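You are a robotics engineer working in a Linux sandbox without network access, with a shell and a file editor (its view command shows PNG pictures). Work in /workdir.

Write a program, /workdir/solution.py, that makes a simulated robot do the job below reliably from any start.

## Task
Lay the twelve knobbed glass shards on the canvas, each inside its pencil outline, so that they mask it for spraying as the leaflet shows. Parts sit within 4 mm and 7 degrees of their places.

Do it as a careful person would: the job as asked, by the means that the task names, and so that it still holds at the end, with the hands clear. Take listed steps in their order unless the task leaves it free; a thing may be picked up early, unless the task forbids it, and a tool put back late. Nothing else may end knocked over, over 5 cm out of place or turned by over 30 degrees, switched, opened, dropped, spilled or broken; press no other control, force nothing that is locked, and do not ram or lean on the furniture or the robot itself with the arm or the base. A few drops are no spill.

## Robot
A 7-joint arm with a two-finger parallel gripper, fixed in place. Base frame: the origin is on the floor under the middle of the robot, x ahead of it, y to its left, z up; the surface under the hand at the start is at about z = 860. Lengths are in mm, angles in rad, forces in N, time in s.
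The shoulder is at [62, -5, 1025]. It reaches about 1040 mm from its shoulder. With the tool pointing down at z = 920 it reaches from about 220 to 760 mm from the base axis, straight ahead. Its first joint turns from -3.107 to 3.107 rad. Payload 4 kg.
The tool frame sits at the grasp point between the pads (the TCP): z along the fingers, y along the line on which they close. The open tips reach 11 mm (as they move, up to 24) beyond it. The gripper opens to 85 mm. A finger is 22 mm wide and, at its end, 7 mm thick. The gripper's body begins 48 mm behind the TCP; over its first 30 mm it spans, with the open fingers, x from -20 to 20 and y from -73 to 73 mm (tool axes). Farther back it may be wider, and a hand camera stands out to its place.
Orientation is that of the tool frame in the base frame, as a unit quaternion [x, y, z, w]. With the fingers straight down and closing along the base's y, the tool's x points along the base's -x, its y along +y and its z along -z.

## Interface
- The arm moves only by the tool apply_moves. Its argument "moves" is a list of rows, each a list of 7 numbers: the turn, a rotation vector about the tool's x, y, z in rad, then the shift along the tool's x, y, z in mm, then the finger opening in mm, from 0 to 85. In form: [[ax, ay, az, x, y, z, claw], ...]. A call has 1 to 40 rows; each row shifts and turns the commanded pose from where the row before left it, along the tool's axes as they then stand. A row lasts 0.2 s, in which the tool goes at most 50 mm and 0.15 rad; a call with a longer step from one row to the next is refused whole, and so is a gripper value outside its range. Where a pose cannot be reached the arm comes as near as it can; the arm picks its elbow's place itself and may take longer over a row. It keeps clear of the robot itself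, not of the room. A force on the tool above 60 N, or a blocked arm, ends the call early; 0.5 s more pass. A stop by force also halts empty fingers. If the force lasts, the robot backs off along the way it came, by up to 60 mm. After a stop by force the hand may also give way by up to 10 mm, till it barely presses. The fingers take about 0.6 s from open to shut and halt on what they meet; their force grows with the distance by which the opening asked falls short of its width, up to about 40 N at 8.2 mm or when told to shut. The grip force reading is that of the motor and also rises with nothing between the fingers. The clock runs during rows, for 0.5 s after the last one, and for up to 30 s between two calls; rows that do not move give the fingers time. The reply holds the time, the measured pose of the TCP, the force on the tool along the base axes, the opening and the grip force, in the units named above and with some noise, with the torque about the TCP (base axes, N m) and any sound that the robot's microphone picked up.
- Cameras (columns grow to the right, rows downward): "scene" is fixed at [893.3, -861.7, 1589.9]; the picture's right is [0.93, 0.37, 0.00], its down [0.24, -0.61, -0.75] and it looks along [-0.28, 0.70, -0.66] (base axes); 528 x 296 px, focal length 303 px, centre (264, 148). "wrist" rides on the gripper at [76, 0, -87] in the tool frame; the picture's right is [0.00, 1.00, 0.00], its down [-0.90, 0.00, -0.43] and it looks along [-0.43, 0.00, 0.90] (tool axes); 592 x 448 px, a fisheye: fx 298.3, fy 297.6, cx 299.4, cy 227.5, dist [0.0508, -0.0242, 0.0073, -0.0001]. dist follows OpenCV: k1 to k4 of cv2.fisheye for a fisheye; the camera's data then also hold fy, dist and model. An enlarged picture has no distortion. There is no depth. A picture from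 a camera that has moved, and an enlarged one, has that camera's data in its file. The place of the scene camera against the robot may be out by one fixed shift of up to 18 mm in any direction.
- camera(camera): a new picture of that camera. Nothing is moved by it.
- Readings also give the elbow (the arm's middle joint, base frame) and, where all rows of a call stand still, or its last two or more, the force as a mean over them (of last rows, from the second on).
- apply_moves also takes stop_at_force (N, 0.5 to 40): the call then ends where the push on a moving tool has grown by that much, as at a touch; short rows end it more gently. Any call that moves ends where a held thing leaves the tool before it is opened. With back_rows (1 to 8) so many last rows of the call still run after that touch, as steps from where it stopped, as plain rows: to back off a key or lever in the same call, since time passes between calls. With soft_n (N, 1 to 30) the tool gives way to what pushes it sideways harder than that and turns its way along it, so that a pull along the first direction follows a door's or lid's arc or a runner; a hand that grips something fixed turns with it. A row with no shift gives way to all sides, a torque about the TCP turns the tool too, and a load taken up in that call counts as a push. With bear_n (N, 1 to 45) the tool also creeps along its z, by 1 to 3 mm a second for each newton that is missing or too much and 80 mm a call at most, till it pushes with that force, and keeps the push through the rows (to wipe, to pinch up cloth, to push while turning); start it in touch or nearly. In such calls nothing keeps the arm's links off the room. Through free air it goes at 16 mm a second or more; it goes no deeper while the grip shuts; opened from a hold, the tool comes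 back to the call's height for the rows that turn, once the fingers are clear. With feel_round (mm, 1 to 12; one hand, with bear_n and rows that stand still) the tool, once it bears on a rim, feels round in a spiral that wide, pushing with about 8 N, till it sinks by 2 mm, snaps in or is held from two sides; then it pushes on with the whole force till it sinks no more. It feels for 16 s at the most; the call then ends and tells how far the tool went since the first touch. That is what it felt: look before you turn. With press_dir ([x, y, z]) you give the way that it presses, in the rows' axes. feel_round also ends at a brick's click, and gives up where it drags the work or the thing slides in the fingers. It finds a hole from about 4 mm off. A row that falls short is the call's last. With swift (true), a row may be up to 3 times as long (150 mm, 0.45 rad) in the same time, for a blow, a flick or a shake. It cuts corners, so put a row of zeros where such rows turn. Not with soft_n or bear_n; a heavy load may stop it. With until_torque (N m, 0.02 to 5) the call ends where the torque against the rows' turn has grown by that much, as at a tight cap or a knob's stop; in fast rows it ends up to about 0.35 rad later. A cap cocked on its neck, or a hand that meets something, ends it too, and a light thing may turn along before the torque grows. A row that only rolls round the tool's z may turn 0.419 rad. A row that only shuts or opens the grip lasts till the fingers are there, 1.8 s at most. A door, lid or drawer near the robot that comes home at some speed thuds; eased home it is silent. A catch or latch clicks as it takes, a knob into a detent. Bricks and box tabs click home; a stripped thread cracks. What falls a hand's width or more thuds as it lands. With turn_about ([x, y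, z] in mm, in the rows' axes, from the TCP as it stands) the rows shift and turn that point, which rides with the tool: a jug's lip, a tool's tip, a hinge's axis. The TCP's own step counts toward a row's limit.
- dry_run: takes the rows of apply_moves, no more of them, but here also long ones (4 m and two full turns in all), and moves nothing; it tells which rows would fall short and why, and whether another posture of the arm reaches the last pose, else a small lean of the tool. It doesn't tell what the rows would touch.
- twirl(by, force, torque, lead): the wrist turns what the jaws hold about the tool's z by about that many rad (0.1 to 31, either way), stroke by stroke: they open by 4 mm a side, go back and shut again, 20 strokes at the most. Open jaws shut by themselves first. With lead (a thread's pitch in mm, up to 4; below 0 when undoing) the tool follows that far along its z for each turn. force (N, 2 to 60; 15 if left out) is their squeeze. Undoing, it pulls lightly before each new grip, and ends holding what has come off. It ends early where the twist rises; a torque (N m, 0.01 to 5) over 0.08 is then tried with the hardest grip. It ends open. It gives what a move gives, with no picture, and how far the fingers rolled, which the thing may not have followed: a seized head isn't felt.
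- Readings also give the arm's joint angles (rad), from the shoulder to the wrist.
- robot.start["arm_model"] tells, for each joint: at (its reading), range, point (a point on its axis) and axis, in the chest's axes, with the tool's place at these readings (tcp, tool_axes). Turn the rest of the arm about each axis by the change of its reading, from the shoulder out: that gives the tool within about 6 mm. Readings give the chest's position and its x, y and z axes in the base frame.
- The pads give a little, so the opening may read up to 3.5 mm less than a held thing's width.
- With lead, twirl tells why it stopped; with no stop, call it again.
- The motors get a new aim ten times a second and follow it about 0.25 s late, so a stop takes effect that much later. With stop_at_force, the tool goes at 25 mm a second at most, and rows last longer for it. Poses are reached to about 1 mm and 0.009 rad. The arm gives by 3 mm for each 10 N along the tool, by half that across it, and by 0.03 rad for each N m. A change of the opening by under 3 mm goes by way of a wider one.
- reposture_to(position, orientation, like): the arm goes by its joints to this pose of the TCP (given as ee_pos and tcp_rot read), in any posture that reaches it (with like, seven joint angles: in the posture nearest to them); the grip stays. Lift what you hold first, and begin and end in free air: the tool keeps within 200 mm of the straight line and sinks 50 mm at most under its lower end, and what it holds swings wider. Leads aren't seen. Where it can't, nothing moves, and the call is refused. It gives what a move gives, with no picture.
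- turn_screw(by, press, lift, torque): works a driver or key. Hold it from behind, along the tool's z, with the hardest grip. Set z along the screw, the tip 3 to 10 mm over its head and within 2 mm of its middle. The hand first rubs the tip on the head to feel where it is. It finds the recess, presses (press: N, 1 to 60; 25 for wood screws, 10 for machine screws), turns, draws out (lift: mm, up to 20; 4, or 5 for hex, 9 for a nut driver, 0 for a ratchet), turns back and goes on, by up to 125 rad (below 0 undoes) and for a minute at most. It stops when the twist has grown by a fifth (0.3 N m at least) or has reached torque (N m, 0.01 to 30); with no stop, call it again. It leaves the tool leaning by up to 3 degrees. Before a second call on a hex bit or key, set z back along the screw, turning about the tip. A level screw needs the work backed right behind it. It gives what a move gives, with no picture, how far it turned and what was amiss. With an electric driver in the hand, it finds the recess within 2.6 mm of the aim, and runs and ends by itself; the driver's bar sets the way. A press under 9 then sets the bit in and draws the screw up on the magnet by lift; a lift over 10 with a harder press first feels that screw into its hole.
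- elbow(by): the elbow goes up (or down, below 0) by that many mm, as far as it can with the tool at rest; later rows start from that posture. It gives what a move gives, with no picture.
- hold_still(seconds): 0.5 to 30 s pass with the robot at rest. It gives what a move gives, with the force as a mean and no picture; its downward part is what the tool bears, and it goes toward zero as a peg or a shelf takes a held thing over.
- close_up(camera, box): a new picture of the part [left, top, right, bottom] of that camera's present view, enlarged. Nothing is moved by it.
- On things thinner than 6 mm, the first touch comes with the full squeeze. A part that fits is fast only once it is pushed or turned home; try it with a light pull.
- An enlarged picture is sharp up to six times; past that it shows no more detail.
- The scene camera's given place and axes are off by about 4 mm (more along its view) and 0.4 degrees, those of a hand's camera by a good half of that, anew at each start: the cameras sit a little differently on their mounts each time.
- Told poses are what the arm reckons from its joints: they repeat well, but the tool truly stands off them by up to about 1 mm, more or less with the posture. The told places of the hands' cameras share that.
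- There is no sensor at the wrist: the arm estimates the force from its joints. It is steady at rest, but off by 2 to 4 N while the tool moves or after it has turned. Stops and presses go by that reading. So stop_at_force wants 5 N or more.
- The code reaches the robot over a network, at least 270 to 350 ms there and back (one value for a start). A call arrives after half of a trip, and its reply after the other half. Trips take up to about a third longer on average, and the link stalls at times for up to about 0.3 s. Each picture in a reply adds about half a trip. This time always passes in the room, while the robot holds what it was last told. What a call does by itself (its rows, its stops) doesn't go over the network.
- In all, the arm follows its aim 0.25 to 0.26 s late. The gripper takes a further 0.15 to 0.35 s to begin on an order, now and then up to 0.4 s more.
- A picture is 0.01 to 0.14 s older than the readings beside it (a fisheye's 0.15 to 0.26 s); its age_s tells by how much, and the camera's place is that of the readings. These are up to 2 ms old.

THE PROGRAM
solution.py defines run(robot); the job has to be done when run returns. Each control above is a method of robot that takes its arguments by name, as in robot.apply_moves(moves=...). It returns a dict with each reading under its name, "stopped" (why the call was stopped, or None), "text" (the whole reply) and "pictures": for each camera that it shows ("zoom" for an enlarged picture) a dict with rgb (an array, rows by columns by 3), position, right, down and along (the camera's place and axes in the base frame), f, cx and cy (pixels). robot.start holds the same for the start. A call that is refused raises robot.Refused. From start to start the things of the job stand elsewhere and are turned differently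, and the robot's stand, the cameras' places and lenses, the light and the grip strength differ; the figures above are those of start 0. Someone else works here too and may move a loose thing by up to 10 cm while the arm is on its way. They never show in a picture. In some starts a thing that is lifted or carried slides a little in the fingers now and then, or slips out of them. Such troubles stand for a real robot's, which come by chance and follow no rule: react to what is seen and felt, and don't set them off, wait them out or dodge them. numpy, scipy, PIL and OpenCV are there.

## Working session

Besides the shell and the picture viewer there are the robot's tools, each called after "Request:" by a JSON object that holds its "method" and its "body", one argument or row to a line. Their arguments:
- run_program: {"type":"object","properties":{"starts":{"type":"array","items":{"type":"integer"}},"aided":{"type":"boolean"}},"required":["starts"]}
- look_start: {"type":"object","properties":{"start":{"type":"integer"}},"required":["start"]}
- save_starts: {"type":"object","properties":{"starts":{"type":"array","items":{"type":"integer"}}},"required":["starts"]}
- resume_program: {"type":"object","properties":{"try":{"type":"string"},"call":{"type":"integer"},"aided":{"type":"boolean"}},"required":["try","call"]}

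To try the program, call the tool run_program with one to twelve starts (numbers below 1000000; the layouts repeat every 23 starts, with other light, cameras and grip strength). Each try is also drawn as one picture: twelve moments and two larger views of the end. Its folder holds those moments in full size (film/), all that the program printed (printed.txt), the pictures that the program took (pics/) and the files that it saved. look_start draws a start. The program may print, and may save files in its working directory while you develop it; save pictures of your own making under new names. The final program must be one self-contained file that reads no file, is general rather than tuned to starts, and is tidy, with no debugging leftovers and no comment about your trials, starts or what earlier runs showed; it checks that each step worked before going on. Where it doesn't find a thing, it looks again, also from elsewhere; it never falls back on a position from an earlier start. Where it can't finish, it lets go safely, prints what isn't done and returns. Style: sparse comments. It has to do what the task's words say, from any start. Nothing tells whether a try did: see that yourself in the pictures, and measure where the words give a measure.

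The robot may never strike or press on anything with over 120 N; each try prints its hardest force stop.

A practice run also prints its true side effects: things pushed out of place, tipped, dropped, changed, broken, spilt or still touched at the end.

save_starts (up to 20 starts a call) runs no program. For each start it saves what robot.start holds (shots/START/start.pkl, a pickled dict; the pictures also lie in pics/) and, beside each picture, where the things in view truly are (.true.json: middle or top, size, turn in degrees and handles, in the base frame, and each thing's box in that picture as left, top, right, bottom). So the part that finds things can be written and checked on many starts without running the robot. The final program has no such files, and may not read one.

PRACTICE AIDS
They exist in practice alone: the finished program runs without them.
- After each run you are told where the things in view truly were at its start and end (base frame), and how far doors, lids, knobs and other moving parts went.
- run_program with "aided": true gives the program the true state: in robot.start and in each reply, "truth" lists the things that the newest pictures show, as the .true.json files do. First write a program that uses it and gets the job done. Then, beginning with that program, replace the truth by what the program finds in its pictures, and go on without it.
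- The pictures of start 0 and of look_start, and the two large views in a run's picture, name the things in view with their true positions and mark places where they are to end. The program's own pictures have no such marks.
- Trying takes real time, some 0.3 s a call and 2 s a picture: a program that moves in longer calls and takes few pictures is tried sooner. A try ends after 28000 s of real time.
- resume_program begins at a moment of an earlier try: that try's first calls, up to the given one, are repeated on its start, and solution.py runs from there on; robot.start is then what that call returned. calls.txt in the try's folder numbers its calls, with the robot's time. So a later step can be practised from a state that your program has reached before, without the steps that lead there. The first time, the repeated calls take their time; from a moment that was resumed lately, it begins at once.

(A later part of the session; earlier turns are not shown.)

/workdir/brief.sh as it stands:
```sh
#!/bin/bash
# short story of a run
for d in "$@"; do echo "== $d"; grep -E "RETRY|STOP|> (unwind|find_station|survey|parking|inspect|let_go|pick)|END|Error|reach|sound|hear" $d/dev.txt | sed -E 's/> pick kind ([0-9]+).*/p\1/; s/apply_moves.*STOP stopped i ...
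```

Request:
{"method": "run_program", "body": {
  "starts": [195,196,180,181,186,187,185,199,170,183,148,163]
}}

```text
start 195: the program ran to its end; ended at 590 s after 320 calls; force stops 0; side effects: none; picture: runs/018_start195/film.png
truly, at the start (base frame, mm): knobbed shard middle [524.0, -339.0, 878.0], turned 34.0 degrees; knobbed shard middle [576.0, -473.0, 878.0], turned 58.0 degrees; knobbed shard middle [653.0, -302.0, 878.0], turned 45.0 degrees; knobbed shard middle [476.0, -465.0, 878.0], turned 127.0 degrees; knobbed shard middle [656.0, -419.0, 878.0], turned 135.0 degrees; knobbed shard middle [479.0, -288.0, 878.0], turned 38.0 degrees; knobbed shard middle [519.0, 134.0, 878.0], turned -27.0 degrees; knobbed shard middle [341.0, 234.0, 872.0], turned 96.0 degrees; knobbed shard middle [748.0, -2.0, 872.0], turned 119.0 degrees; knobbed shard middle [484.0, 304.0, 878.0], turned -89.0 degrees; knobbed shard middle [706.0, 157.0, 875.0], turned -27.0 degrees; knobbed shard middle [653.0, 330.0, 878.0], turned 90.0 degrees; shard mask leaflet middle [330.0, -80.0, 993.0], turned 90.0 degrees
truly, at the end (base frame, mm): knobbed shard middle [610.0, -140.0, 904.0], turned 90.0 degrees; knobbed shard middle [604.0, 3.0, 904.0], turned 90.0 degrees; knobbed shard middle [589.0, -167.0, 904.0], turned 91.0 degrees; knobbed shard middle [629.0, -28.0, 904.0], turned 90.0 degrees; knobbed shard middle [579.0, -48.0, 904.0], turned 90.0 degrees; knobbed shard middle [572.0, -120.0, 904.0], turned 91.0 degrees; knobbed shard middle [515.0, -3.0, 904.0], turned 90.0 degrees; knobbed shard middle [510.0, -154.0, 904.0], turned 90.0 degrees; knobbed shard middle [517.0, -72.0, 904.0], turned 90.0 degrees; knobbed shard middle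 [536.0, -52.0, 904.0], turned 89.0 degrees; knobbed shard middle [534.0, -121.0, 904.0], turned 89.0 degrees; knobbed shard middle [591.0, -61.0, 904.0], turned 89.0 degrees; penciled canvas middle [565.0, -80.0, 877.0], turned 90.0 degrees; shard mask leaflet middle [330.0, -80.0, 993.0], turned 90.0 degrees; shard board middle [560.0, 225.0, 863.0], turned 90.0 degrees; shard board middle [560.0, -385.0, 863.0], turned 90.0 degrees
truly, parts that move: spray nozzle slides from 0 (shut) to 3 (open) mm: -0 at the start, -0 to -0 on the way, -0 at the end
All twelve shards lie inside their outlines.

start 196: the program ran to its end; ended at 620 s after 321 calls; force stops 0; side effects: none; picture: runs/018_start196/film.png
truly, at the start (base frame, mm): knobbed shard middle [565.0, -370.0, 878.0], turned 175.0 degrees; knobbed shard middle [576.0, -523.0, 878.0], turned 58.0 degrees; knobbed shard middle [707.0, -365.0, 876.0], turned -119.0 degrees; knobbed shard middle [476.0, -515.0, 878.0], turned 127.0 degrees; knobbed shard middle [693.0, -472.0, 877.0], turned -8.0 degrees; knobbed shard middle [364.0, -484.0, 872.0], turned -147.0 degrees; knobbed shard middle [643.0, 255.0, 878.0], turned 149.0 degrees; knobbed shard middle [355.0, 163.0, 872.0], turned 177.0 degrees; knobbed shard middle [597.0, 121.0, 878.0], turned -134.0 degrees; knobbed shard middle [525.0, 255.0, 878.0], turned 48.0 degrees; knobbed shard middle [468.0, 68.0, 878.0], turned 165.0 degrees; knobbed shard middle [464.0, 249.0, 878.0], turned 111.0 degrees; shard mask leaflet middle [330.0, -130.0, 993.0], turned 90.0 degrees; shard board middle [560.0, -435.0, 863.0], turned 90.0 degrees; penciled canvas middle [565.0, -130.0, 877.0], turned 90.0 degrees
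truly, at the end (base frame, mm): knobbed shard middle [608.0, -190.0, 904.0], turned 90.0 degrees; knobbed shard middle [603.0, -48.0, 904.0], turned 90.0 degrees; knobbed shard middle [589.0, -217.0, 904.0], turned 90.0 degrees; knobbed shard middle [629.0, -77.0, 904.0], turned 89.0 degrees; knobbed shard middle [578.0, -99.0, 904.0], turned 90.0 degrees; knobbed shard middle [571.0, -171.0, 904.0], turned 90.0 degrees; knobbed shard middle [516.0, -54.0, 904.0], turned 91.0 degrees; knobbed shard middle [510.0, -204.0, 904.0], turned 90.0 degrees; knobbed shard middle [517.0, -123.0, 904.0], turned 90.0 degrees; knobbed shard middle [536.0, -101.0, 904.0], turned 91.0 degrees; knobbed shard middle [534.0, -172.0, 904.0], turned 90.0 degrees; knobbed shard middle [591.0, -110.0, 904.0], turned 90.0 degrees; penciled canvas middle [565.0, -130.0, 877.0], turned 90.0 degrees; shard mask leaflet middle [330.0, -130.0, 993.0], turned 90.0 degrees; shard board middle [560.0, 175.0, 863.0], turned 90.0 degrees; shard board middle [560.0, -435.0, 863.0], turned 90.0 degrees
truly, parts that move: spray nozzle slides from 0 (shut) to 3 (open) mm: -0 at the start, -0 to -0 on the way, -0 at the end
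All twelve shards lie inside their outlines.

start 180: the program ran to its end; ended at 647 s after 336 calls; force stops 0; side effects: none; picture: runs/018_start180/film.png
truly, at the start (base frame, mm): knobbed shard middle [524.0, -389.0, 878.0], turned 34.0 degrees; knobbed shard middle [576.0, -523.0, 878.0], turned 58.0 degrees; knobbed shard middle [710.0, -347.0, 876.0], turned 66.0 degrees; knobbed shard middle [476.0, -515.0, 878.0], turned 127.0 degrees; knobbed shard middle [698.0, -476.0, 876.0], turned -11.0 degrees; knobbed shard middle [351.0, -422.0, 872.0], turned -86.0 degrees; knobbed shard middle [636.0, 248.0, 878.0], turned -97.0 degrees; knobbed shard middle [487.0, 162.0, 878.0], turned 167.0 degrees; knobbed shard middle [605.0, 92.0, 878.0], turned -179.0 degrees; knobbed shard middle [525.0, 255.0, 878.0], turned 48.0 degrees; knobbed shard middle [736.0, 29.0, 872.0], turned 115.0 degrees; knobbed shard middle [464.0, 249.0, 878.0], turned 111.0 degrees; shard mask leaflet middle [330.0, -130.0, 993.0], turned 90.0 degrees; penciled canvas middle [565.0, -130.0, 877.0], turned 90.0 degrees; shard board middle [560.0, -435.0, 863.0], turned 90.0 degrees
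truly, at the end (base frame, mm): knobbed shard middle [609.0, -190.0, 904.0], turned 90.0 degrees; knobbed shard middle [603.0, -48.0, 904.0], turned 89.0 degrees; knobbed shard middle [590.0, -217.0, 904.0], turned 90.0 degrees; knobbed shard middle [630.0, -78.0, 904.0], turned 89.0 degrees; knobbed shard middle [579.0, -99.0, 904.0], turned 90.0 degrees; knobbed shard middle [571.0, -170.0, 904.0], turned 90.0 degrees; knobbed shard middle [516.0, -54.0, 904.0], turned 90.0 degrees; knobbed shard middle [510.0, -205.0, 904.0], turned 90.0 degrees; knobbed shard middle [518.0, -123.0, 904.0], turned 89.0 degrees; knobbed shard middle [537.0, -101.0, 904.0], turned 90.0 degrees; knobbed shard middle [534.0, -170.0, 904.0], turned 90.0 degrees; knobbed shard middle [592.0, -112.0, 904.0], turned 89.0 degrees; penciled canvas middle [565.0, -130.0, 877.0], turned 90.0 degrees; shard mask leaflet middle [330.0, -130.0, 993.0], turned 90.0 degrees; shard board middle [560.0, 175.0, 863.0], turned 90.0 degrees; shard board middle [560.0, -435.0, 863.0], turned 90.0 degrees
truly, parts that move: spray nozzle slides from 0 (shut) to 3 (open) mm: -0 at the start, -0 to -0 on the way, -0 at the end
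All twelve shards lie inside their outlines.

start 181: the program ran to its end; ended at 547 s after 288 calls; force stops 0; side effects: none; picture: runs/018_start181/film.png
truly, at the start (base frame, mm): knobbed shard middle [533.0, -388.0, 878.0], turned 34.0 degrees; knobbed shard middle [585.0, -521.0, 878.0], turned 59.0 degrees; knobbed shard middle [715.0, -337.0, 876.0], turned 105.0 degrees; knobbed shard middle [446.0, -532.0, 878.0], turned -156.0 degrees; knobbed shard middle [730.0, -223.0, 872.0], turned -120.0 degrees; knobbed shard middle [384.0, -445.0, 872.0], turned 89.0 degrees; knobbed shard middle [660.0, 236.0, 878.0], turned -162.0 degrees; knobbed shard middle [487.0, 162.0, 878.0], turned 167.0 degrees; knobbed shard middle [340.0, 230.0, 872.0], turned -81.0 degrees; knobbed shard middle [525.0, 255.0, 878.0], turned 48.0 degrees; knobbed shard middle [591.0, 133.0, 878.0], turned 109.0 degrees; knobbed shard middle [464.0, 249.0, 878.0], turned 111.0 degrees; shard mask leaflet middle [330.0, -130.0, 993.0], turned 90.0 degrees
truly, at the end (base frame, mm): knobbed shard middle [609.0, -191.0, 904.0], turned 90.0 degrees; knobbed shard middle [603.0, -48.0, 904.0], turned 90.0 degrees; knobbed shard middle [589.0, -216.0, 904.0], turned 90.0 degrees; knobbed shard middle [629.0, -78.0, 904.0], turned 90.0 degrees; knobbed shard middle [579.0, -98.0, 904.0], turned 89.0 degrees; knobbed shard middle [572.0, -172.0, 904.0], turned 90.0 degrees; knobbed shard middle [516.0, -54.0, 904.0], turned 90.0 degrees; knobbed shard middle [510.0, -204.0, 904.0], turned 90.0 degrees; knobbed shard middle [518.0, -123.0, 904.0], turned 90.0 degrees; knobbed shard middle [536.0, -101.0, 904.0], turned 90.0 degrees; knobbed shard middle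 [534.0, -172.0, 904.0], turned 90.0 degrees; knobbed shard middle [592.0, -112.0, 904.0], turned 89.0 degrees; penciled canvas middle [565.0, -130.0, 877.0], turned 90.0 degrees; shard mask leaflet middle [330.0, -130.0, 993.0], turned 90.0 degrees; shard board middle [560.0, 175.0, 863.0], turned 90.0 degrees; shard board middle [569.0, -433.0, 863.0], turned 90.0 degrees
truly, parts that move: spray nozzle slides from 0 (shut) to 3 (open) mm: -0 at the start, -0 to -0 on the way, -0 at the end
All twelve shards lie inside their outlines.

start 186: the program ran to its end; ended at 582 s after 316 calls; force stops 0; side effects: none; picture: runs/018_start186/film.png
truly, at the start (base frame, mm): knobbed shard middle [524.0, -389.0, 878.0], turned 34.0 degrees; knobbed shard middle [576.0, -523.0, 878.0], turned 58.0 degrees; knobbed shard middle [741.0, -225.0, 872.0], turned -20.0 degrees; knobbed shard middle [476.0, -515.0, 878.0], turned 127.0 degrees; knobbed shard middle [714.0, -497.0, 873.0], turned 124.0 degrees; knobbed shard middle [480.0, -338.0, 878.0], turned 38.0 degrees; knobbed shard middle [651.0, 214.0, 878.0], turned -72.0 degrees; knobbed shard middle [714.0, 96.0, 875.0], turned 55.0 degrees; knobbed shard middle [584.0, 92.0, 878.0], turned 68.0 degrees; knobbed shard middle [525.0, 255.0, 878.0], turned 48.0 degrees; knobbed shard middle [478.0, 150.0, 878.0], turned 131.0 degrees; knobbed shard middle [464.0, 249.0, 878.0], turned 111.0 degrees; shard board middle [560.0, 175.0, 863.0], turned 90.0 degrees; spray nozzle middle [653.0, 378.0, 1008.0], slid to -0.0 (shut 0.0, open 3.0); webbing spray can middle [653.0, 378.0, 929.0], turned 127.0 degrees; shard mask leaflet middle [330.0, -130.0, 993.0], turned 90.0 degrees
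truly, at the end (base frame, mm): knobbed shard middle [609.0, -190.0, 904.0], turned 89.0 degrees; knobbed shard middle [603.0, -47.0, 904.0], turned 90.0 degrees; knobbed shard middle [590.0, -217.0, 904.0], turned 90.0 degrees; knobbed shard middle [629.0, -77.0, 904.0], turned 90.0 degrees; knobbed shard middle [578.0, -99.0, 904.0], turned 90.0 degrees; knobbed shard middle [572.0, -171.0, 904.0], turned 89.0 degrees; knobbed shard middle [517.0, -55.0, 904.0], turned 90.0 degrees; knobbed shard middle [509.0, -203.0, 904.0], turned 90.0 degrees; knobbed shard middle [518.0, -122.0, 904.0], turned 90.0 degrees; knobbed shard middle [536.0, -101.0, 904.0], turned 90.0 degrees; knobbed shard middle [535.0, -171.0, 904.0], turned 90.0 degrees; knobbed shard middle [592.0, -111.0, 904.0], turned 90.0 degrees; penciled canvas middle [565.0, -130.0, 877.0], turned 90.0 degrees; shard mask leaflet middle [330.0, -130.0, 993.0], turned 90.0 degrees; shard board middle [560.0, 175.0, 863.0], turned 90.0 degrees; shard board middle [560.0, -435.0, 863.0], turned 90.0 degrees
truly, parts that move: spray nozzle slides from 0 (shut) to 3 (open) mm: -0 at the start, -0 to -0 on the way, -0 at the end
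All twelve shards lie inside their outlines.

start 187: the program ran to its end; ended at 635 s after 338 calls; force stops 0; side effects: none; picture: runs/018_start187/film.png
truly, at the start (base frame, mm): knobbed shard middle [524.0, -389.0, 878.0], turned 34.0 degrees; knobbed shard middle [576.0, -523.0, 878.0], turned 58.0 degrees; knobbed shard middle [653.0, -352.0, 878.0], turned 45.0 degrees; knobbed shard middle [476.0, -515.0, 878.0], turned 127.0 degrees; knobbed shard middle [656.0, -469.0, 878.0], turned 135.0 degrees; knobbed shard middle [480.0, -338.0, 878.0], turned 38.0 degrees; knobbed shard middle [684.0, 262.0, 878.0], turned 11.0 degrees; knobbed shard middle [487.0, 162.0, 878.0], turned 167.0 degrees; knobbed shard middle [584.0, 92.0, 878.0], turned 68.0 degrees; knobbed shard middle [579.0, 253.0, 878.0], turned 173.0 degrees; knobbed shard middle [726.0, -206.0, 872.0], turned -170.0 degrees; knobbed shard middle [681.0, 80.0, 878.0], turned -76.0 degrees; spray nozzle middle [653.0, 378.0, 1008.0], slid to -0.0 (shut 0.0, open 3.0); shard board middle [560.0, 175.0, 863.0], turned 90.0 degrees; spray can cap middle [480.0, 585.0, 1034.0], turned 75.0 degrees; webbing spray can middle [653.0, 378.0, 929.0], turned 127.0 degrees
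truly, at the end (base frame, mm): knobbed shard middle [609.0, -190.0, 904.0], turned 90.0 degrees; knobbed shard middle [602.0, -48.0, 904.0], turned 90.0 degrees; knobbed shard middle [589.0, -217.0, 904.0], turned 90.0 degrees; knobbed shard middle [630.0, -78.0, 904.0], turned 90.0 degrees; knobbed shard middle [578.0, -99.0, 904.0], turned 91.0 degrees; knobbed shard middle [571.0, -170.0, 904.0], turned 90.0 degrees; knobbed shard middle [516.0, -54.0, 904.0], turned 90.0 degrees; knobbed shard middle [512.0, -205.0, 904.0], turned 90.0 degrees; knobbed shard middle [519.0, -123.0, 904.0], turned 90.0 degrees; knobbed shard middle [536.0, -103.0, 904.0], turned 89.0 degrees; knobbed shard middle [535.0, -170.0, 904.0], turned 89.0 degrees; knobbed shard middle [591.0, -112.0, 904.0], turned 91.0 degrees; penciled canvas middle [565.0, -130.0, 877.0], turned 90.0 degrees; shard mask leaflet middle [330.0, -130.0, 993.0], turned 90.0 degrees; shard board middle [560.0, 175.0, 863.0], turned 90.0 degrees; shard board middle [560.0, -435.0, 863.0], turned 90.0 degrees
truly, parts that move: spray nozzle slides from 0 (shut) to 3 (open) mm: -0 at the start, -0 to -0 on the way, -0 at the end
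All twelve shards lie inside their outlines.

start 185: the program ran to its end; ended at 617 s after 312 calls; force stops 0; side effects: none; picture: runs/018_start185/film.png
truly, at the start (base frame, mm): knobbed shard middle [524.0, -389.0, 878.0], turned 34.0 degrees; knobbed shard middle [576.0, -523.0, 878.0], turned 58.0 degrees; knobbed shard middle [653.0, -352.0, 878.0], turned 45.0 degrees; knobbed shard middle [476.0, -515.0, 878.0], turned 127.0 degrees; knobbed shard middle [656.0, -469.0, 878.0], turned 135.0 degrees; knobbed shard middle [363.0, -431.0, 872.0], turned -174.0 degrees; knobbed shard middle [678.0, 210.0, 878.0], turned -169.0 degrees; knobbed shard middle [487.0, 162.0, 878.0], turned 167.0 degrees; knobbed shard middle [663.0, 100.0, 878.0], turned -168.0 degrees; knobbed shard middle [531.0, 317.0, 878.0], turned 129.0 degrees; knobbed shard middle [468.0, 68.0, 878.0], turned 165.0 degrees; knobbed shard middle [419.0, 256.0, 876.0], turned -179.0 degrees; shard mask leaflet middle [330.0, -130.0, 993.0], turned 90.0 degrees; shard board middle [560.0, 175.0, 863.0], turned 90.0 degrees
truly, at the end (base frame, mm): knobbed shard middle [608.0, -191.0, 904.0], turned 90.0 degrees; knobbed shard middle [602.0, -48.0, 904.0], turned 90.0 degrees; knobbed shard middle [588.0, -217.0, 904.0], turned 90.0 degrees; knobbed shard middle [629.0, -78.0, 904.0], turned 90.0 degrees; knobbed shard middle [578.0, -99.0, 904.0], turned 90.0 degrees; knobbed shard middle [571.0, -171.0, 904.0], turned 90.0 degrees; knobbed shard middle [516.0, -54.0, 904.0], turned 90.0 degrees; knobbed shard middle [510.0, -205.0, 904.0], turned 90.0 degrees; knobbed shard middle [519.0, -123.0, 904.0], turned 90.0 degrees; knobbed shard middle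 [536.0, -102.0, 904.0], turned 89.0 degrees; knobbed shard middle [534.0, -171.0, 904.0], turned 89.0 degrees; knobbed shard middle [591.0, -113.0, 904.0], turned 90.0 degrees; penciled canvas middle [565.0, -130.0, 877.0], turned 90.0 degrees; shard mask leaflet middle [330.0, -130.0, 993.0], turned 90.0 degrees; shard board middle [560.0, 175.0, 863.0], turned 90.0 degrees; shard board middle [560.0, -435.0, 863.0], turned 90.0 degrees
truly, parts that move: spray nozzle slides from 0 (shut) to 3 (open) mm: -0 at the start, -0 to -0 on the way, -0 at the end
All twelve shards lie inside their outlines.

start 199: the program ran to its end; ended at 599 s after 315 calls; force stops 0; side effects: none; picture: runs/018_start199/film.png
truly, at the start (base frame, mm): knobbed shard middle [524.0, -389.0, 878.0], turned 34.0 degrees; knobbed shard middle [576.0, -523.0, 878.0], turned 58.0 degrees; knobbed shard middle [684.0, -323.0, 878.0], turned 84.0 degrees; knobbed shard middle [476.0, -515.0, 878.0], turned 127.0 degrees; knobbed shard middle [656.0, -469.0, 878.0], turned 135.0 degrees; knobbed shard middle [371.0, -404.0, 872.0], turned 131.0 degrees; knobbed shard middle [667.0, 231.0, 878.0], turned 139.0 degrees; knobbed shard middle [487.0, 162.0, 878.0], turned 167.0 degrees; knobbed shard middle [584.0, 92.0, 878.0], turned 68.0 degrees; knobbed shard middle [496.0, 328.0, 876.0], turned 68.0 degrees; knobbed shard middle [330.0, 206.0, 872.0], turned 60.0 degrees; knobbed shard middle [694.0, 92.0, 877.0], turned -126.0 degrees; shard board middle [560.0, 175.0, 863.0], turned 90.0 degrees; shard mask leaflet middle [330.0, -130.0, 993.0], turned 90.0 degrees; penciled canvas middle [565.0, -130.0, 877.0], turned 90.0 degrees; spray nozzle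 middle [653.0, 378.0, 1008.0], slid to -0.0 (shut 0.0, open 3.0)
truly, at the end (base frame, mm): knobbed shard middle [609.0, -190.0, 904.0], turned 90.0 degrees; knobbed shard middle [603.0, -48.0, 904.0], turned 90.0 degrees; knobbed shard middle [590.0, -218.0, 904.0], turned 90.0 degrees; knobbed shard middle [630.0, -78.0, 904.0], turned 89.0 degrees; knobbed shard middle [579.0, -99.0, 904.0], turned 90.0 degrees; knobbed shard middle [572.0, -171.0, 904.0], turned 90.0 degrees; knobbed shard middle [517.0, -53.0, 904.0], turned 90.0 degrees; knobbed shard middle [510.0, -205.0, 904.0], turned 90.0 degrees; knobbed shard middle [518.0, -122.0, 904.0], turned 90.0 degrees; knobbed shard middle [537.0, -102.0, 904.0], turned 90.0 degrees; knobbed shard middle [535.0, -171.0, 904.0], turned 91.0 degrees; knobbed shard middle [591.0, -112.0, 904.0], turned 91.0 degrees; penciled canvas middle [565.0, -130.0, 877.0], turned 90.0 degrees; shard mask leaflet middle [330.0, -130.0, 993.0], turned 90.0 degrees; shard board middle [560.0, 175.0, 863.0], turned 90.0 degrees; shard board middle [560.0, -435.0, 863.0], turned 90.0 degrees
truly, parts that move: spray nozzle slides from 0 (shut) to 3 (open) mm: -0 at the start, -0 to -0 on the way, -0 at the end
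All twelve shards lie inside their outlines.

start 170: the program ran to its end; ended at 595 s after 330 calls; force stops 0; side effects: none; picture: runs/018_start170/film.png
truly, at the start (base frame, mm): knobbed shard middle [540.0, -384.0, 878.0], turned 31.0 degrees; knobbed shard middle [584.0, -521.0, 878.0], turned 55.0 degrees; knobbed shard middle [670.0, -354.0, 878.0], turned 42.0 degrees; knobbed shard middle [485.0, -507.0, 878.0], turned 124.0 degrees; knobbed shard middle [667.0, -471.0, 878.0], turned 132.0 degrees; knobbed shard middle [497.0, -331.0, 878.0], turned 35.0 degrees; knobbed shard middle [679.0, 229.0, 878.0], turned 145.0 degrees; knobbed shard middle [730.0, 107.0, 872.0], turned -84.0 degrees; knobbed shard middle [584.0, 92.0, 878.0], turned 68.0 degrees; knobbed shard middle [581.0, 222.0, 878.0], turned 83.0 degrees; knobbed shard middle [484.0, 139.0, 878.0], turned -176.0 degrees; knobbed shard middle [464.0, 249.0, 878.0], turned 111.0 degrees; shard mask leaflet middle [330.0, -130.0, 993.0], turned 90.0 degrees; penciled canvas middle [565.0, -130.0, 877.0], turned 90.0 degrees; shard board middle [560.0, 175.0, 863.0], turned 90.0 degrees; spray nozzle middle [653.0, 378.0, 1008.0], slid to -0.0 (shut 0.0, open 3.0)
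truly, at the end (base frame, mm): knobbed shard middle [609.0, -190.0, 904.0], turned 90.0 degrees; knobbed shard middle [603.0, -48.0, 904.0], turned 90.0 degrees; knobbed shard middle [590.0, -217.0, 904.0], turned 90.0 degrees; knobbed shard middle [630.0, -78.0, 904.0], turned 90.0 degrees; knobbed shard middle [578.0, -99.0, 904.0], turned 90.0 degrees; knobbed shard middle [571.0, -171.0, 904.0], turned 89.0 degrees; knobbed shard middle [516.0, -54.0, 904.0], turned 90.0 degrees; knobbed shard middle [510.0, -204.0, 904.0], turned 91.0 degrees; knobbed shard middle [519.0, -122.0, 904.0], turned 90.0 degrees; knobbed shard middle [537.0, -102.0, 904.0], turned 91.0 degrees; knobbed shard middle [536.0, -171.0, 904.0], turned 89.0 degrees; knobbed shard middle [591.0, -111.0, 904.0], turned 90.0 degrees; penciled canvas middle [565.0, -130.0, 877.0], turned 90.0 degrees; shard mask leaflet middle [330.0, -130.0, 993.0], turned 90.0 degrees; shard board middle [560.0, 175.0, 863.0], turned 90.0 degrees; shard board middle [573.0, -432.0, 863.0], turned 87.0 degrees
truly, parts that move: spray nozzle slides from 0 (shut) to 3 (open) mm: -0 at the start, -0 to -0 on the way, -0 at the end
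All twelve shards lie inside their outlines.

start 183: the program ran to its end; ended at 553 s after 299 calls; force stops 0; side effects: none; picture: runs/018_start183/film.png
truly, at the start (base frame, mm): knobbed shard middle [524.0, -390.0, 878.0], turned 34.0 degrees; knobbed shard middle [576.0, -523.0, 878.0], turned 58.0 degrees; knobbed shard middle [653.0, -352.0, 878.0], turned 45.0 degrees; knobbed shard middle [476.0, -515.0, 878.0], turned 126.0 degrees; knobbed shard middle [695.0, -472.0, 876.0], turned 111.0 degrees; knobbed shard middle [479.0, -338.0, 878.0], turned 38.0 degrees; knobbed shard middle [685.0, 248.0, 878.0], turned -178.0 degrees; knobbed shard middle [487.0, 162.0, 878.0], turned 167.0 degrees; knobbed shard middle [721.0, 90.0, 872.0], turned -107.0 degrees; knobbed shard middle [553.0, 297.0, 878.0], turned 165.0 degrees; knobbed shard middle [345.0, 201.0, 872.0], turned 110.0 degrees; knobbed shard middle [467.0, 313.0, 878.0], turned 153.0 degrees; shard mask leaflet middle [330.0, -130.0, 993.0], turned 90.0 degrees; penciled canvas middle [565.0, -130.0, 877.0], turned 90.0 degrees
truly, at the end (base frame, mm): knobbed shard middle [609.0, -190.0, 904.0], turned 90.0 degrees; knobbed shard middle [602.0, -48.0, 904.0], turned 90.0 degrees; knobbed shard middle [589.0, -217.0, 904.0], turned 90.0 degrees; knobbed shard middle [629.0, -78.0, 904.0], turned 91.0 degrees; knobbed shard middle [578.0, -99.0, 904.0], turned 90.0 degrees; knobbed shard middle [571.0, -170.0, 904.0], turned 89.0 degrees; knobbed shard middle [516.0, -54.0, 904.0], turned 90.0 degrees; knobbed shard middle [510.0, -205.0, 904.0], turned 89.0 degrees; knobbed shard middle [518.0, -122.0, 904.0], turned 88.0 degrees; knobbed shard middle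 [536.0, -101.0, 904.0], turned 90.0 degrees; knobbed shard middle [535.0, -172.0, 904.0], turned 90.0 degrees; knobbed shard middle [592.0, -111.0, 904.0], turned 90.0 degrees; penciled canvas middle [565.0, -130.0, 877.0], turned 90.0 degrees; shard mask leaflet middle [330.0, -130.0, 993.0], turned 90.0 degrees; shard board middle [560.0, 175.0, 863.0], turned 90.0 degrees; shard board middle [560.0, -435.0, 863.0], turned 90.0 degrees
truly, parts that move: spray nozzle slides from 0 (shut) to 3 (open) mm: -0 at the start, -0 to -0 on the way, -0 at the end
All twelve shards lie inside their outlines.

start 148: the program ran to its end; ended at 591 s after 315 calls; force stops 0; side effects: none; picture: runs/018_start148/film.png
truly, at the start (base frame, mm): knobbed shard middle [524.0, -290.0, 878.0], turned 34.0 degrees; knobbed shard middle [576.0, -423.0, 878.0], turned 58.0 degrees; knobbed shard middle [682.0, -245.0, 878.0], turned 55.0 degrees; knobbed shard middle [476.0, -415.0, 878.0], turned 126.0 degrees; knobbed shard middle [687.0, -393.0, 878.0], turned 7.0 degrees; knobbed shard middle [364.0, -343.0, 872.0], turned -167.0 degrees; knobbed shard middle [605.0, 307.0, 878.0], turned -97.0 degrees; knobbed shard middle [487.0, 262.0, 878.0], turned 167.0 degrees; knobbed shard middle [584.0, 192.0, 878.0], turned 68.0 degrees; knobbed shard middle [701.0, 189.0, 875.0], turned -114.0 degrees; knobbed shard middle [480.0, 170.0, 878.0], turned -46.0 degrees; knobbed shard middle [495.0, 377.0, 878.0], turned -118.0 degrees; shard mask leaflet middle [330.0, -30.0, 993.0], turned 90.0 degrees; shard board middle [560.0, -335.0, 863.0], turned 90.0 degrees; penciled canvas middle [565.0, -30.0, 877.0], turned 90.0 degrees; tack hammer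 middle [485.0, -562.0, 870.0], turned 86.0 degrees
truly, at the end (base frame, mm): knobbed shard middle [609.0, -90.0, 904.0], turned 90.0 degrees; knobbed shard middle [603.0, 51.0, 904.0], turned 90.0 degrees; knobbed shard middle [590.0, -117.0, 904.0], turned 90.0 degrees; knobbed shard middle [630.0, 21.0, 904.0], turned 90.0 degrees; knobbed shard middle [578.0, 1.0, 904.0], turned 91.0 degrees; knobbed shard middle [570.0, -72.0, 904.0], turned 90.0 degrees; knobbed shard middle [516.0, 46.0, 904.0], turned 90.0 degrees; knobbed shard middle [510.0, -105.0, 904.0], turned 90.0 degrees; knobbed shard middle [518.0, -23.0, 904.0], turned 90.0 degrees; knobbed shard middle [536.0, -1.0, 904.0], turned 90.0 degrees; knobbed shard middle [534.0, -71.0, 904.0], turned 90.0 degrees; knobbed shard middle [591.0, -12.0, 904.0], turned 90.0 degrees; penciled canvas middle [565.0, -30.0, 877.0], turned 90.0 degrees; shard mask leaflet middle [330.0, -30.0, 993.0], turned 90.0 degrees; shard board middle [560.0, 275.0, 863.0], turned 90.0 degrees; shard board middle [560.0, -335.0, 863.0], turned 90.0 degrees
truly, parts that move: spray nozzle slides from 0 (shut) to 3 (open) mm: -0 at the start, -0 to -0 on the way, -0 at the end
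Trying again: the shard is not where it was.
All twelve shards lie inside their outlines.

start 163: the program ran to its end; ended at 595 s after 312 calls; force stops 0; side effects: none; picture: runs/018_start163/film.png
truly, at the start (base frame, mm): knobbed shard middle [524.0, -389.0, 878.0], turned 34.0 degrees; knobbed shard middle [576.0, -523.0, 878.0], turned 58.0 degrees; knobbed shard middle [741.0, -225.0, 872.0], turned -20.0 degrees; knobbed shard middle [476.0, -515.0, 878.0], turned 127.0 degrees; knobbed shard middle [714.0, -497.0, 873.0], turned 124.0 degrees; knobbed shard middle [480.0, -338.0, 878.0], turned 38.0 degrees; knobbed shard middle [651.0, 214.0, 878.0], turned -72.0 degrees; knobbed shard middle [714.0, 96.0, 875.0], turned 55.0 degrees; knobbed shard middle [584.0, 92.0, 878.0], turned 68.0 degrees; knobbed shard middle [525.0, 255.0, 878.0], turned 48.0 degrees; knobbed shard middle [478.0, 150.0, 878.0], turned 131.0 degrees; knobbed shard middle [464.0, 249.0, 878.0], turned 111.0 degrees; shard mask leaflet middle [330.0, -130.0, 993.0], turned 90.0 degrees; shard board middle [560.0, -435.0, 863.0], turned 90.0 degrees; penciled canvas middle [565.0, -130.0, 877.0], turned 90.0 degrees
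truly, at the end (base frame, mm): knobbed shard middle [610.0, -190.0, 904.0], turned 90.0 degrees; knobbed shard middle [603.0, -48.0, 904.0], turned 90.0 degrees; knobbed shard middle [591.0, -216.0, 904.0], turned 90.0 degrees; knobbed shard middle [629.0, -78.0, 904.0], turned 90.0 degrees; knobbed shard middle [578.0, -99.0, 904.0], turned 91.0 degrees; knobbed shard middle [572.0, -170.0, 904.0], turned 90.0 degrees; knobbed shard middle [516.0, -55.0, 904.0], turned 90.0 degrees; knobbed shard middle [509.0, -204.0, 904.0], turned 90.0 degrees; knobbed shard middle [518.0, -123.0, 904.0], turned 90.0 degrees; knobbed shard middle [536.0, -101.0, 904.0], turned 91.0 degrees; knobbed shard middle [535.0, -172.0, 904.0], turned 89.0 degrees; knobbed shard middle [592.0, -112.0, 904.0], turned 90.0 degrees; penciled canvas middle [565.0, -130.0, 877.0], turned 90.0 degrees; shard mask leaflet middle [330.0, -130.0, 993.0], turned 90.0 degrees; shard board middle [560.0, 175.0, 863.0], turned 90.0 degrees; shard board middle [560.0, -435.0, 863.0], turned 90.0 degrees
truly, parts that move: spray nozzle slides from 0 (shut) to 3 (open) mm: -0 at the start, -0 to -0 on the way, -0 at the end
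All twelve shards lie inside their outlines.
```

```bash
cd /workdir; ./brief.sh runs/018* | sed -E 's/\[[0-9]+\]//g; s/ tilt [0-9.]+ yaw [-0-9.]+//g; s/unwind find_station survey 0//; s/\(([0-9]+), /\1:/g; s/\),//g'
```

```text
== runs/018_start148
 p0 p1 p2 p3 e p4 p5 RETRY pick the shard is not where it was RETRY advance the shard is not where it was let_go p5 inspect p6 parking kind 7 [ 688.8 -385.6  869.4] p7 p7 p8 p9 p10 p11 inspect END [0:0.4 1:0.6 2:0.3 3:0.6 4:1.1 5:1.0 6:0.8 7:0.7 8:1.6 9:0.2 10:0.7 11:0.8)] 
least arm: 15
== runs/018_start163
 e p0 p1 p2 p3 e e e e e e e e p4 p5 p6 e e e parking kind 7 [ 706.6 -497.3  866.5] p7 p7 p8 p9 p10 p11 inspect END [0:0.8 1:0.3 2:1.8 3:1.2 4:1.2 5:1.3 6:0.4 7:0.4 8:0.3 9:0.9 10:0.1 11:1.0)] 
least arm: 17
== runs/018_start170
 e p0 e e e e e e p1 p2 p3 e e e p4 p5 p6 e parking kind 7 [ 659.8 -472.5  870.1] p7 p7 p8 p9 p9 p10 p11 inspect END [0:0.4 1:1.4 2:2.1 3:0.2 4:0.5 5:1.8 6:0.5 7:0.4 8:0.3 9:0.5 10:0.4 11:0.9)] 
least arm: 19
== runs/018_start180
 e p0 p1 p1 p2 p3 e e e p4 e p5 p6 parking kind 7 [ 700.9 -469.5  869.1] p7 p7 p7 p8 p9 p10 p11 inspect END [0:0.4 1:0.8 2:1.0 3:0.5 4:0.8 5:0.9 6:0.5 7:1.2 8:1.0 9:1.6 10:1.3 11:0.3)] 
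least arm: 17
== runs/018_start181
unwind find_station unwind survey 0 p0 p1 p2 p3 p4 p5 p6 e p7 e e e e p8 p9 p10 p11 inspect END [0:0.6 1:0.9 2:0.4 3:0.4 4:1.8 5:0.2 6:0.7 7:1.9 8:0.2 9:1.6 10:0.4 11:0.3)] 
least arm: 15
== runs/018_start183
 e p0 p1 e e p2 p3 p4 p5 p6 e e parking kind 7 [ 685.7 -469.6  869.2] p7 e p7 p8 p9 p10 p11 inspect END [0:0.9 1:1.5 2:1.1 3:0.5 4:1.0 5:0.5 6:0.7 7:0.2 8:0.6 9:1.7 10:0.3 11:1.0)] 
least arm: 18
== runs/018_start185
 e p0 p1 p2 p3 e p4 p5 p6 e e parking kind 7 [ 647.7 -470.6  868.7] p7 p7 p8 p9 p10 p11 inspect END [0:0.6 1:1.5 2:0.8 3:0.7 4:0.5 5:0.9 6:1.5 7:0.2 8:0.9 9:0.9 10:0.4 11:0.8)] 
least arm: 23
== runs/018_start186
 e p0 p1 p2 p3 e p4 p5 p6 e e e e e e e parking kind 7 [ 704.9 -496.8  866.4] p7 p7 p8 p9 p10 p11 inspect END [0:0.5 1:0.2 2:1.6 3:2.2 4:1.2 5:0.9 6:0.5 7:0.5 8:0.4 9:1.0 10:0.5 11:1.4)] 
least arm: 19
== runs/018_start187
 e p0 p1 p2 p3 p4 p5 p6 e parking kind 7 [ 647.9 -471.9  869.5] p7 p7 p8 p9 e e p10 p10 p11 e inspect inspect END [0:1.7 1:1.2 2:0.9 3:0.4 4:0.9 5:1.6 6:0.7 7:0.3 8:0.8 9:1.4 10:0.5 11:0.7)] 
least arm: 21
== runs/018_start195
 p0 p1 p2 p3 p4 p5 p6 parking kind 7 [ 648.5 -420.5  866.1] p7 p7 p8 parking kind 9 [655.7 322.  870.3] p9 e p9 p10 p11 e inspect END [0:0.6 1:0.8 2:1.1 3:0.9 4:1.4 5:1.0 6:0.7 7:1.2 8:1.0 9:0.7 10:0.6 11:1.0)] 
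least arm: 19
== runs/018_start196
unwind find_station unwind survey 0 e p0 p1 p2 p3 p4 p5 parking kind 6 [ 714.3 -362.4  867.7] p6 p6 parking kind 7 [ 696.  -468.1  868.1] p7 p7 p8 p9 p10 p11 inspect END [0:0.6 1:0.6 2:0.5 3:0.7 4:0.4 5:1.3 6:0.6 7:0.3 8:0.9 9:0.8 10:0.8 11:0.3)] 
least arm: 29
== runs/018_start199
 e p0 p1 p2 p3 p4 p5 p6 parking kind 7 [ 649.5 -471.   868.9] p7 e p7 p8 parking kind 9 [695.   99.2 867.6] p9 p9 p10 p11 e e inspect END [0:0.8 1:0.8 2:1.4 3:0.5 4:0.1 5:1.3 6:249.5 7:0.6 8:0.3 9:139.1 10:0.8 11:0.5)] 
least arm: 26
```

View /workdir/runs/018_start195/film.png

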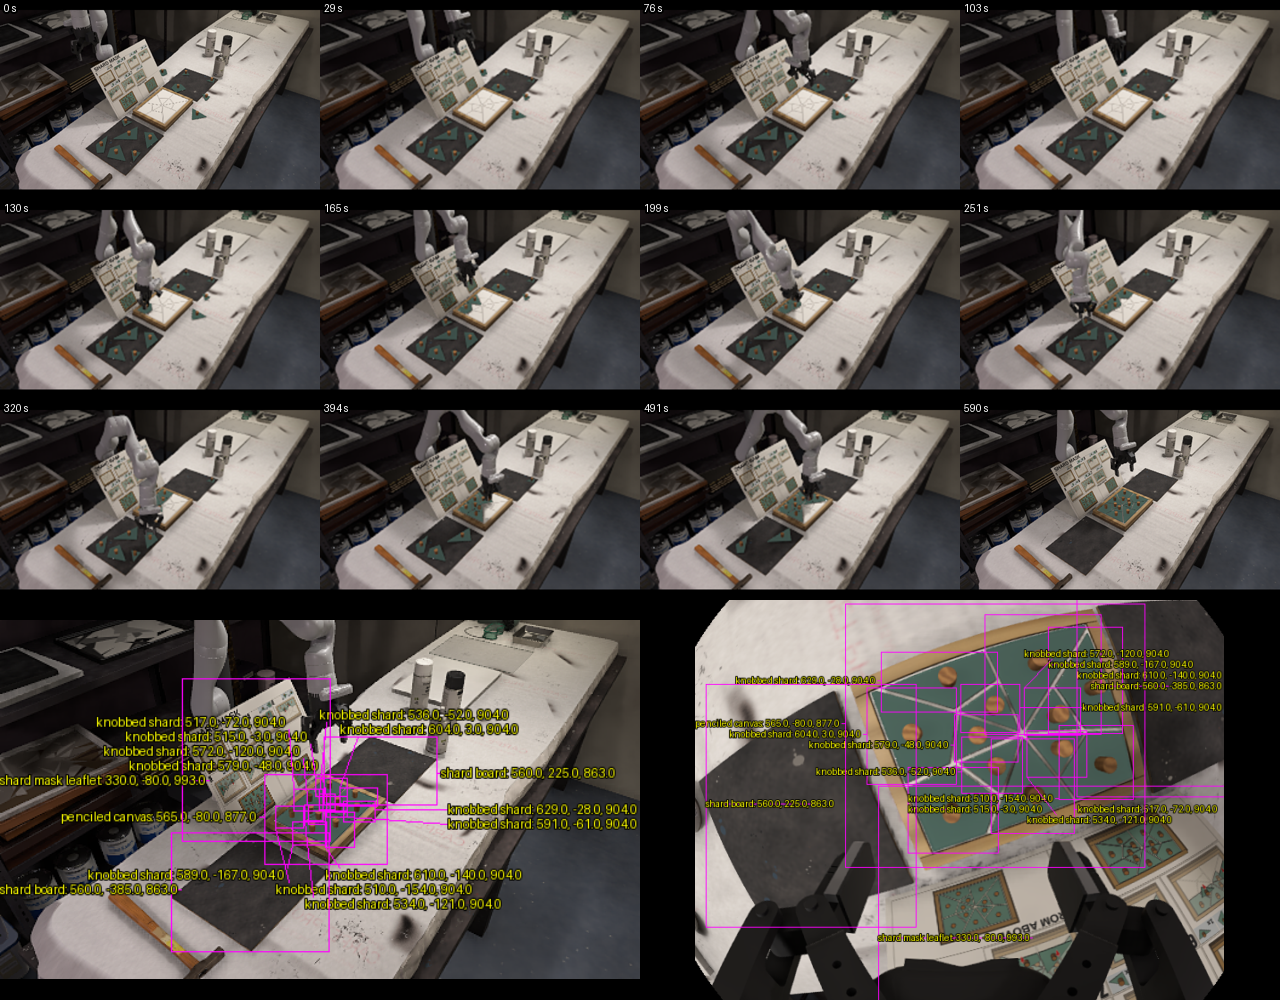

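```bash
cd /workdir && cat t7.py; grep -h -B3 "RETRY pick" runs/0{09,10,11,17,18}*/dev.txt | grep "> pick" | cut -c1-70; grep -oE "^\[[0-9]+\] +[a-z_]+ .*arm (1[0-6]|[0-9]) .*" runs/018*/dev.txt | cut -c1-200
```

```text
from off import *
r=Run('010_start1001'); R=Room(Arm(r.start)); R.leaflet=frame((432,-130,860)); R.canvas=r.canvas
print(R.shoulder)
import core
def make(sw):
    def up(self,tools):
        elbow, wrist, slack, _ = self.posture(tools)
        sway = unit(np.cross(Z, wrist - self.shoulder)) * sw
        return np.min([self.arm_clearance(elbow + way, wrist, slack) for way in (sway, -sway)], axis=0)
    Room.upright_clearance=up
ys=range(-620,400,60)
for sw in (33,50):
    make(sw); print('sway',sw); print('    ',' '.join('%5d'%y for y in ys))
    for x in (260,300,340,380,440,660,700,740,770,800,830):
        out=[]
        for y in ys:
            T=frame((x,y,864))@Job.GRIPS
            c=np.min([R.clearance(raised(T,u),30,[]) for u in (0,18,36)],axis=0); out.append(c.max())
        print(x,' '+' '.join('%5.0f'%c for c in out))
[43] > pick kind 0 [357.3 165.6 863.7] tilt 0.7 yaw -44.0
[60] > pick kind 1 [569.   92.4 869.1] tilt 0.4 yaw -22.1
[60] > pick kind 1 [571.   92.4 869.5] tilt 1.2 yaw -22.0
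[230] > pick kind 8 [ 575.3 -512.9  869.1] tilt 0.8 yaw -31.4
[66] > pick kind 1 [691.  227.2 868.9] tilt 6.6 yaw -96.2
[82] > pick kind 2 [465.5  72.2 869.9] tilt 1.5 yaw 75.8
[115] > pick kind 3 [638.  257.3 869.3] tilt 1.5 yaw 59.8
[142] > pick kind 5 [693.2 191.8 867.1] tilt 11.3 yaw 154.9
runs/018_start148/dev.txt:[181]    apply_moves 8 t 365.9 [673.6, -246.1, 897.3] F [0.4, -0.8, 1.7] gap 29.6 arm 15 dz -3 j [-0.24, 0.88, 0.32, 1.01, -0.26, 1.16, 0.1]  
runs/018_start148/dev.txt:[182]    apply_moves 2 t 367.7 [673.6, -246.1, 897.7] F [0.9, -0.8, 1.3] gap 16.3 arm 15 dz -3 j [-0.24, 0.88, 0.32, 1.01, -0.27, 1.17, 0.09]  
runs/018_start181/dev.txt:[203]    apply_moves 6 t 398.9 [577.5, -91.3, 926.4] F [-1.0, 0.2, 4.5] gap 16.3 arm 16 dz -2 j [0.08, 0.85, 0.23, 1.03, 0.12, 1.58, -2.37]  
runs/018_start181/dev.txt:[205]    apply_moves 2 t 401.3 [577.6, -91.3, 924.4] F [-0.4, -0.3, 0.6] gap 23.0 arm 15 dz -1 j [0.08, 0.86, 0.24, 1.02, 0.12, 1.59, -2.37]  
```

```bash
cd /workdir && sed -i 's/for sw in (33,50)/for sw in (45,)/; s/(260,300,340,380,440,660,700,740,770,800,830)/(240,260,300,340,380,440,660,700,720,740,755,770,800,830)/' t7.py && python3 t7.py; python3 - <<'E'
import glob,re,numpy as np
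# displacement of moved shards
for f in sorted(glob.glob('/workdir/runs/0*/dev.txt')):
    L=open(f).read().split('\n'); picks=[(i,l) for i,l in enumerate(L) if '> pick' in l]
    for (i,a),(j,b) in zip(picks,picks[1:]):
        if any('RETRY pick' in l for l in L[i:j]):
            g=lambda l:np.array(re.search(r'kind \d+ \[(.*?)\]',l).group(1).split(),float)
            print(f[14:28],a.split()[4],g(a)[:2],g(b)[:2],(g(b)-g(a)).round()[:2])
E
```

```text
[  60.1    0.1 1024.7]
sway 45
      -620  -560  -500  -440  -380  -320  -260  -200  -140   -80   -20    40   100   160   220   280   340
240     31    31    31    31    29    -7    -8   -12   -16   -20   -28   -21    11    31    31    31    31
260     31    31    31    31    27   -14   -28   -31   -31   -35   -43   -35     7    31    31    31    31
300     31    31    31    31    27   -31   -67   -68   -71   -71   -71   -46     8    31    31    31    31
340     31    31    31    31    27   -31   -71   -78   -78   -78   -78   -51     9    31    31    31    31
380     31    31    31    31    27   -27   -43   -43   -43   -43   -43   -34     9    31    31    31    31
440     31    31    31    31    30     5     3     3     3     3     3     3    18    31    31    31    31
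660     23    31    31    31    31    31   -42   -86   -86   -86   -74    31    31    31    31    31    31
700      2    19    30    31    31    31    30    29    30    30    30    31    31    31    31    31    31
720     -9    10    23    31    31    31    31    31    31    31    31    31    31    31    31    31    31
740    -22     2    17    24    31    31    31    31    31    31    31    31    31    31    31    31    31
755    -32    -6    10    20    27    31    31    31    31    31    31    31    31    31    31    31    30
770    -43   -14     2    14    23    28    31    31    31    31    31    31    31    31    31    31    26
800    -54   -34   -12     3    12    17    24    27    31    31    31    31    31    30    27    22    17
830    -70   -47   -30   -13    -2     9    13    18    20    25    25    24    23    21    17    12     6
006_start3/dev 7 [ 648.1 -469.7] [ 650.3 -472. ] [ 2. -2.]
009_start48/de 10 [ 485.7 -518.1] [ 516.  -518.4] [30. -0.]
009_start50/de 0 [357.3 165.6] [331.5 254.6] [-26.  89.]
009_start55/de 0 [734.1 112.6] [801.4 148. ] [67. 35.]
010_start2002/ 11 [ 545.8 -392.6] [ 615.4 -403.7] [ 70. -11.]
010_start4004/ 1 [569.   92.4] [545.1 111.2] [-24.  19.]
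010_start64/de 1 [571.   92.4] [517.9 175.6] [-53.  83.]
010_start65/de 8 [ 575.3 -512.9] [ 623.7 -474.2] [48. 39.]
011_start54/de 1 [691.  227.2] [744.2 176.1] [ 53. -51.]
011_start55/de 0 [734.1 112.6] [768.   51.4] [ 34. -61.]
017_start120/d 2 [465.5  72.2] [514.9  83.9] [49. 12.]
017_start173/d 3 [638.  257.3] [589.6 177.7] [-48. -80.]
018_start148/d 5 [693.2 191.8] [747.1 162.8] [ 54. -29.]
```

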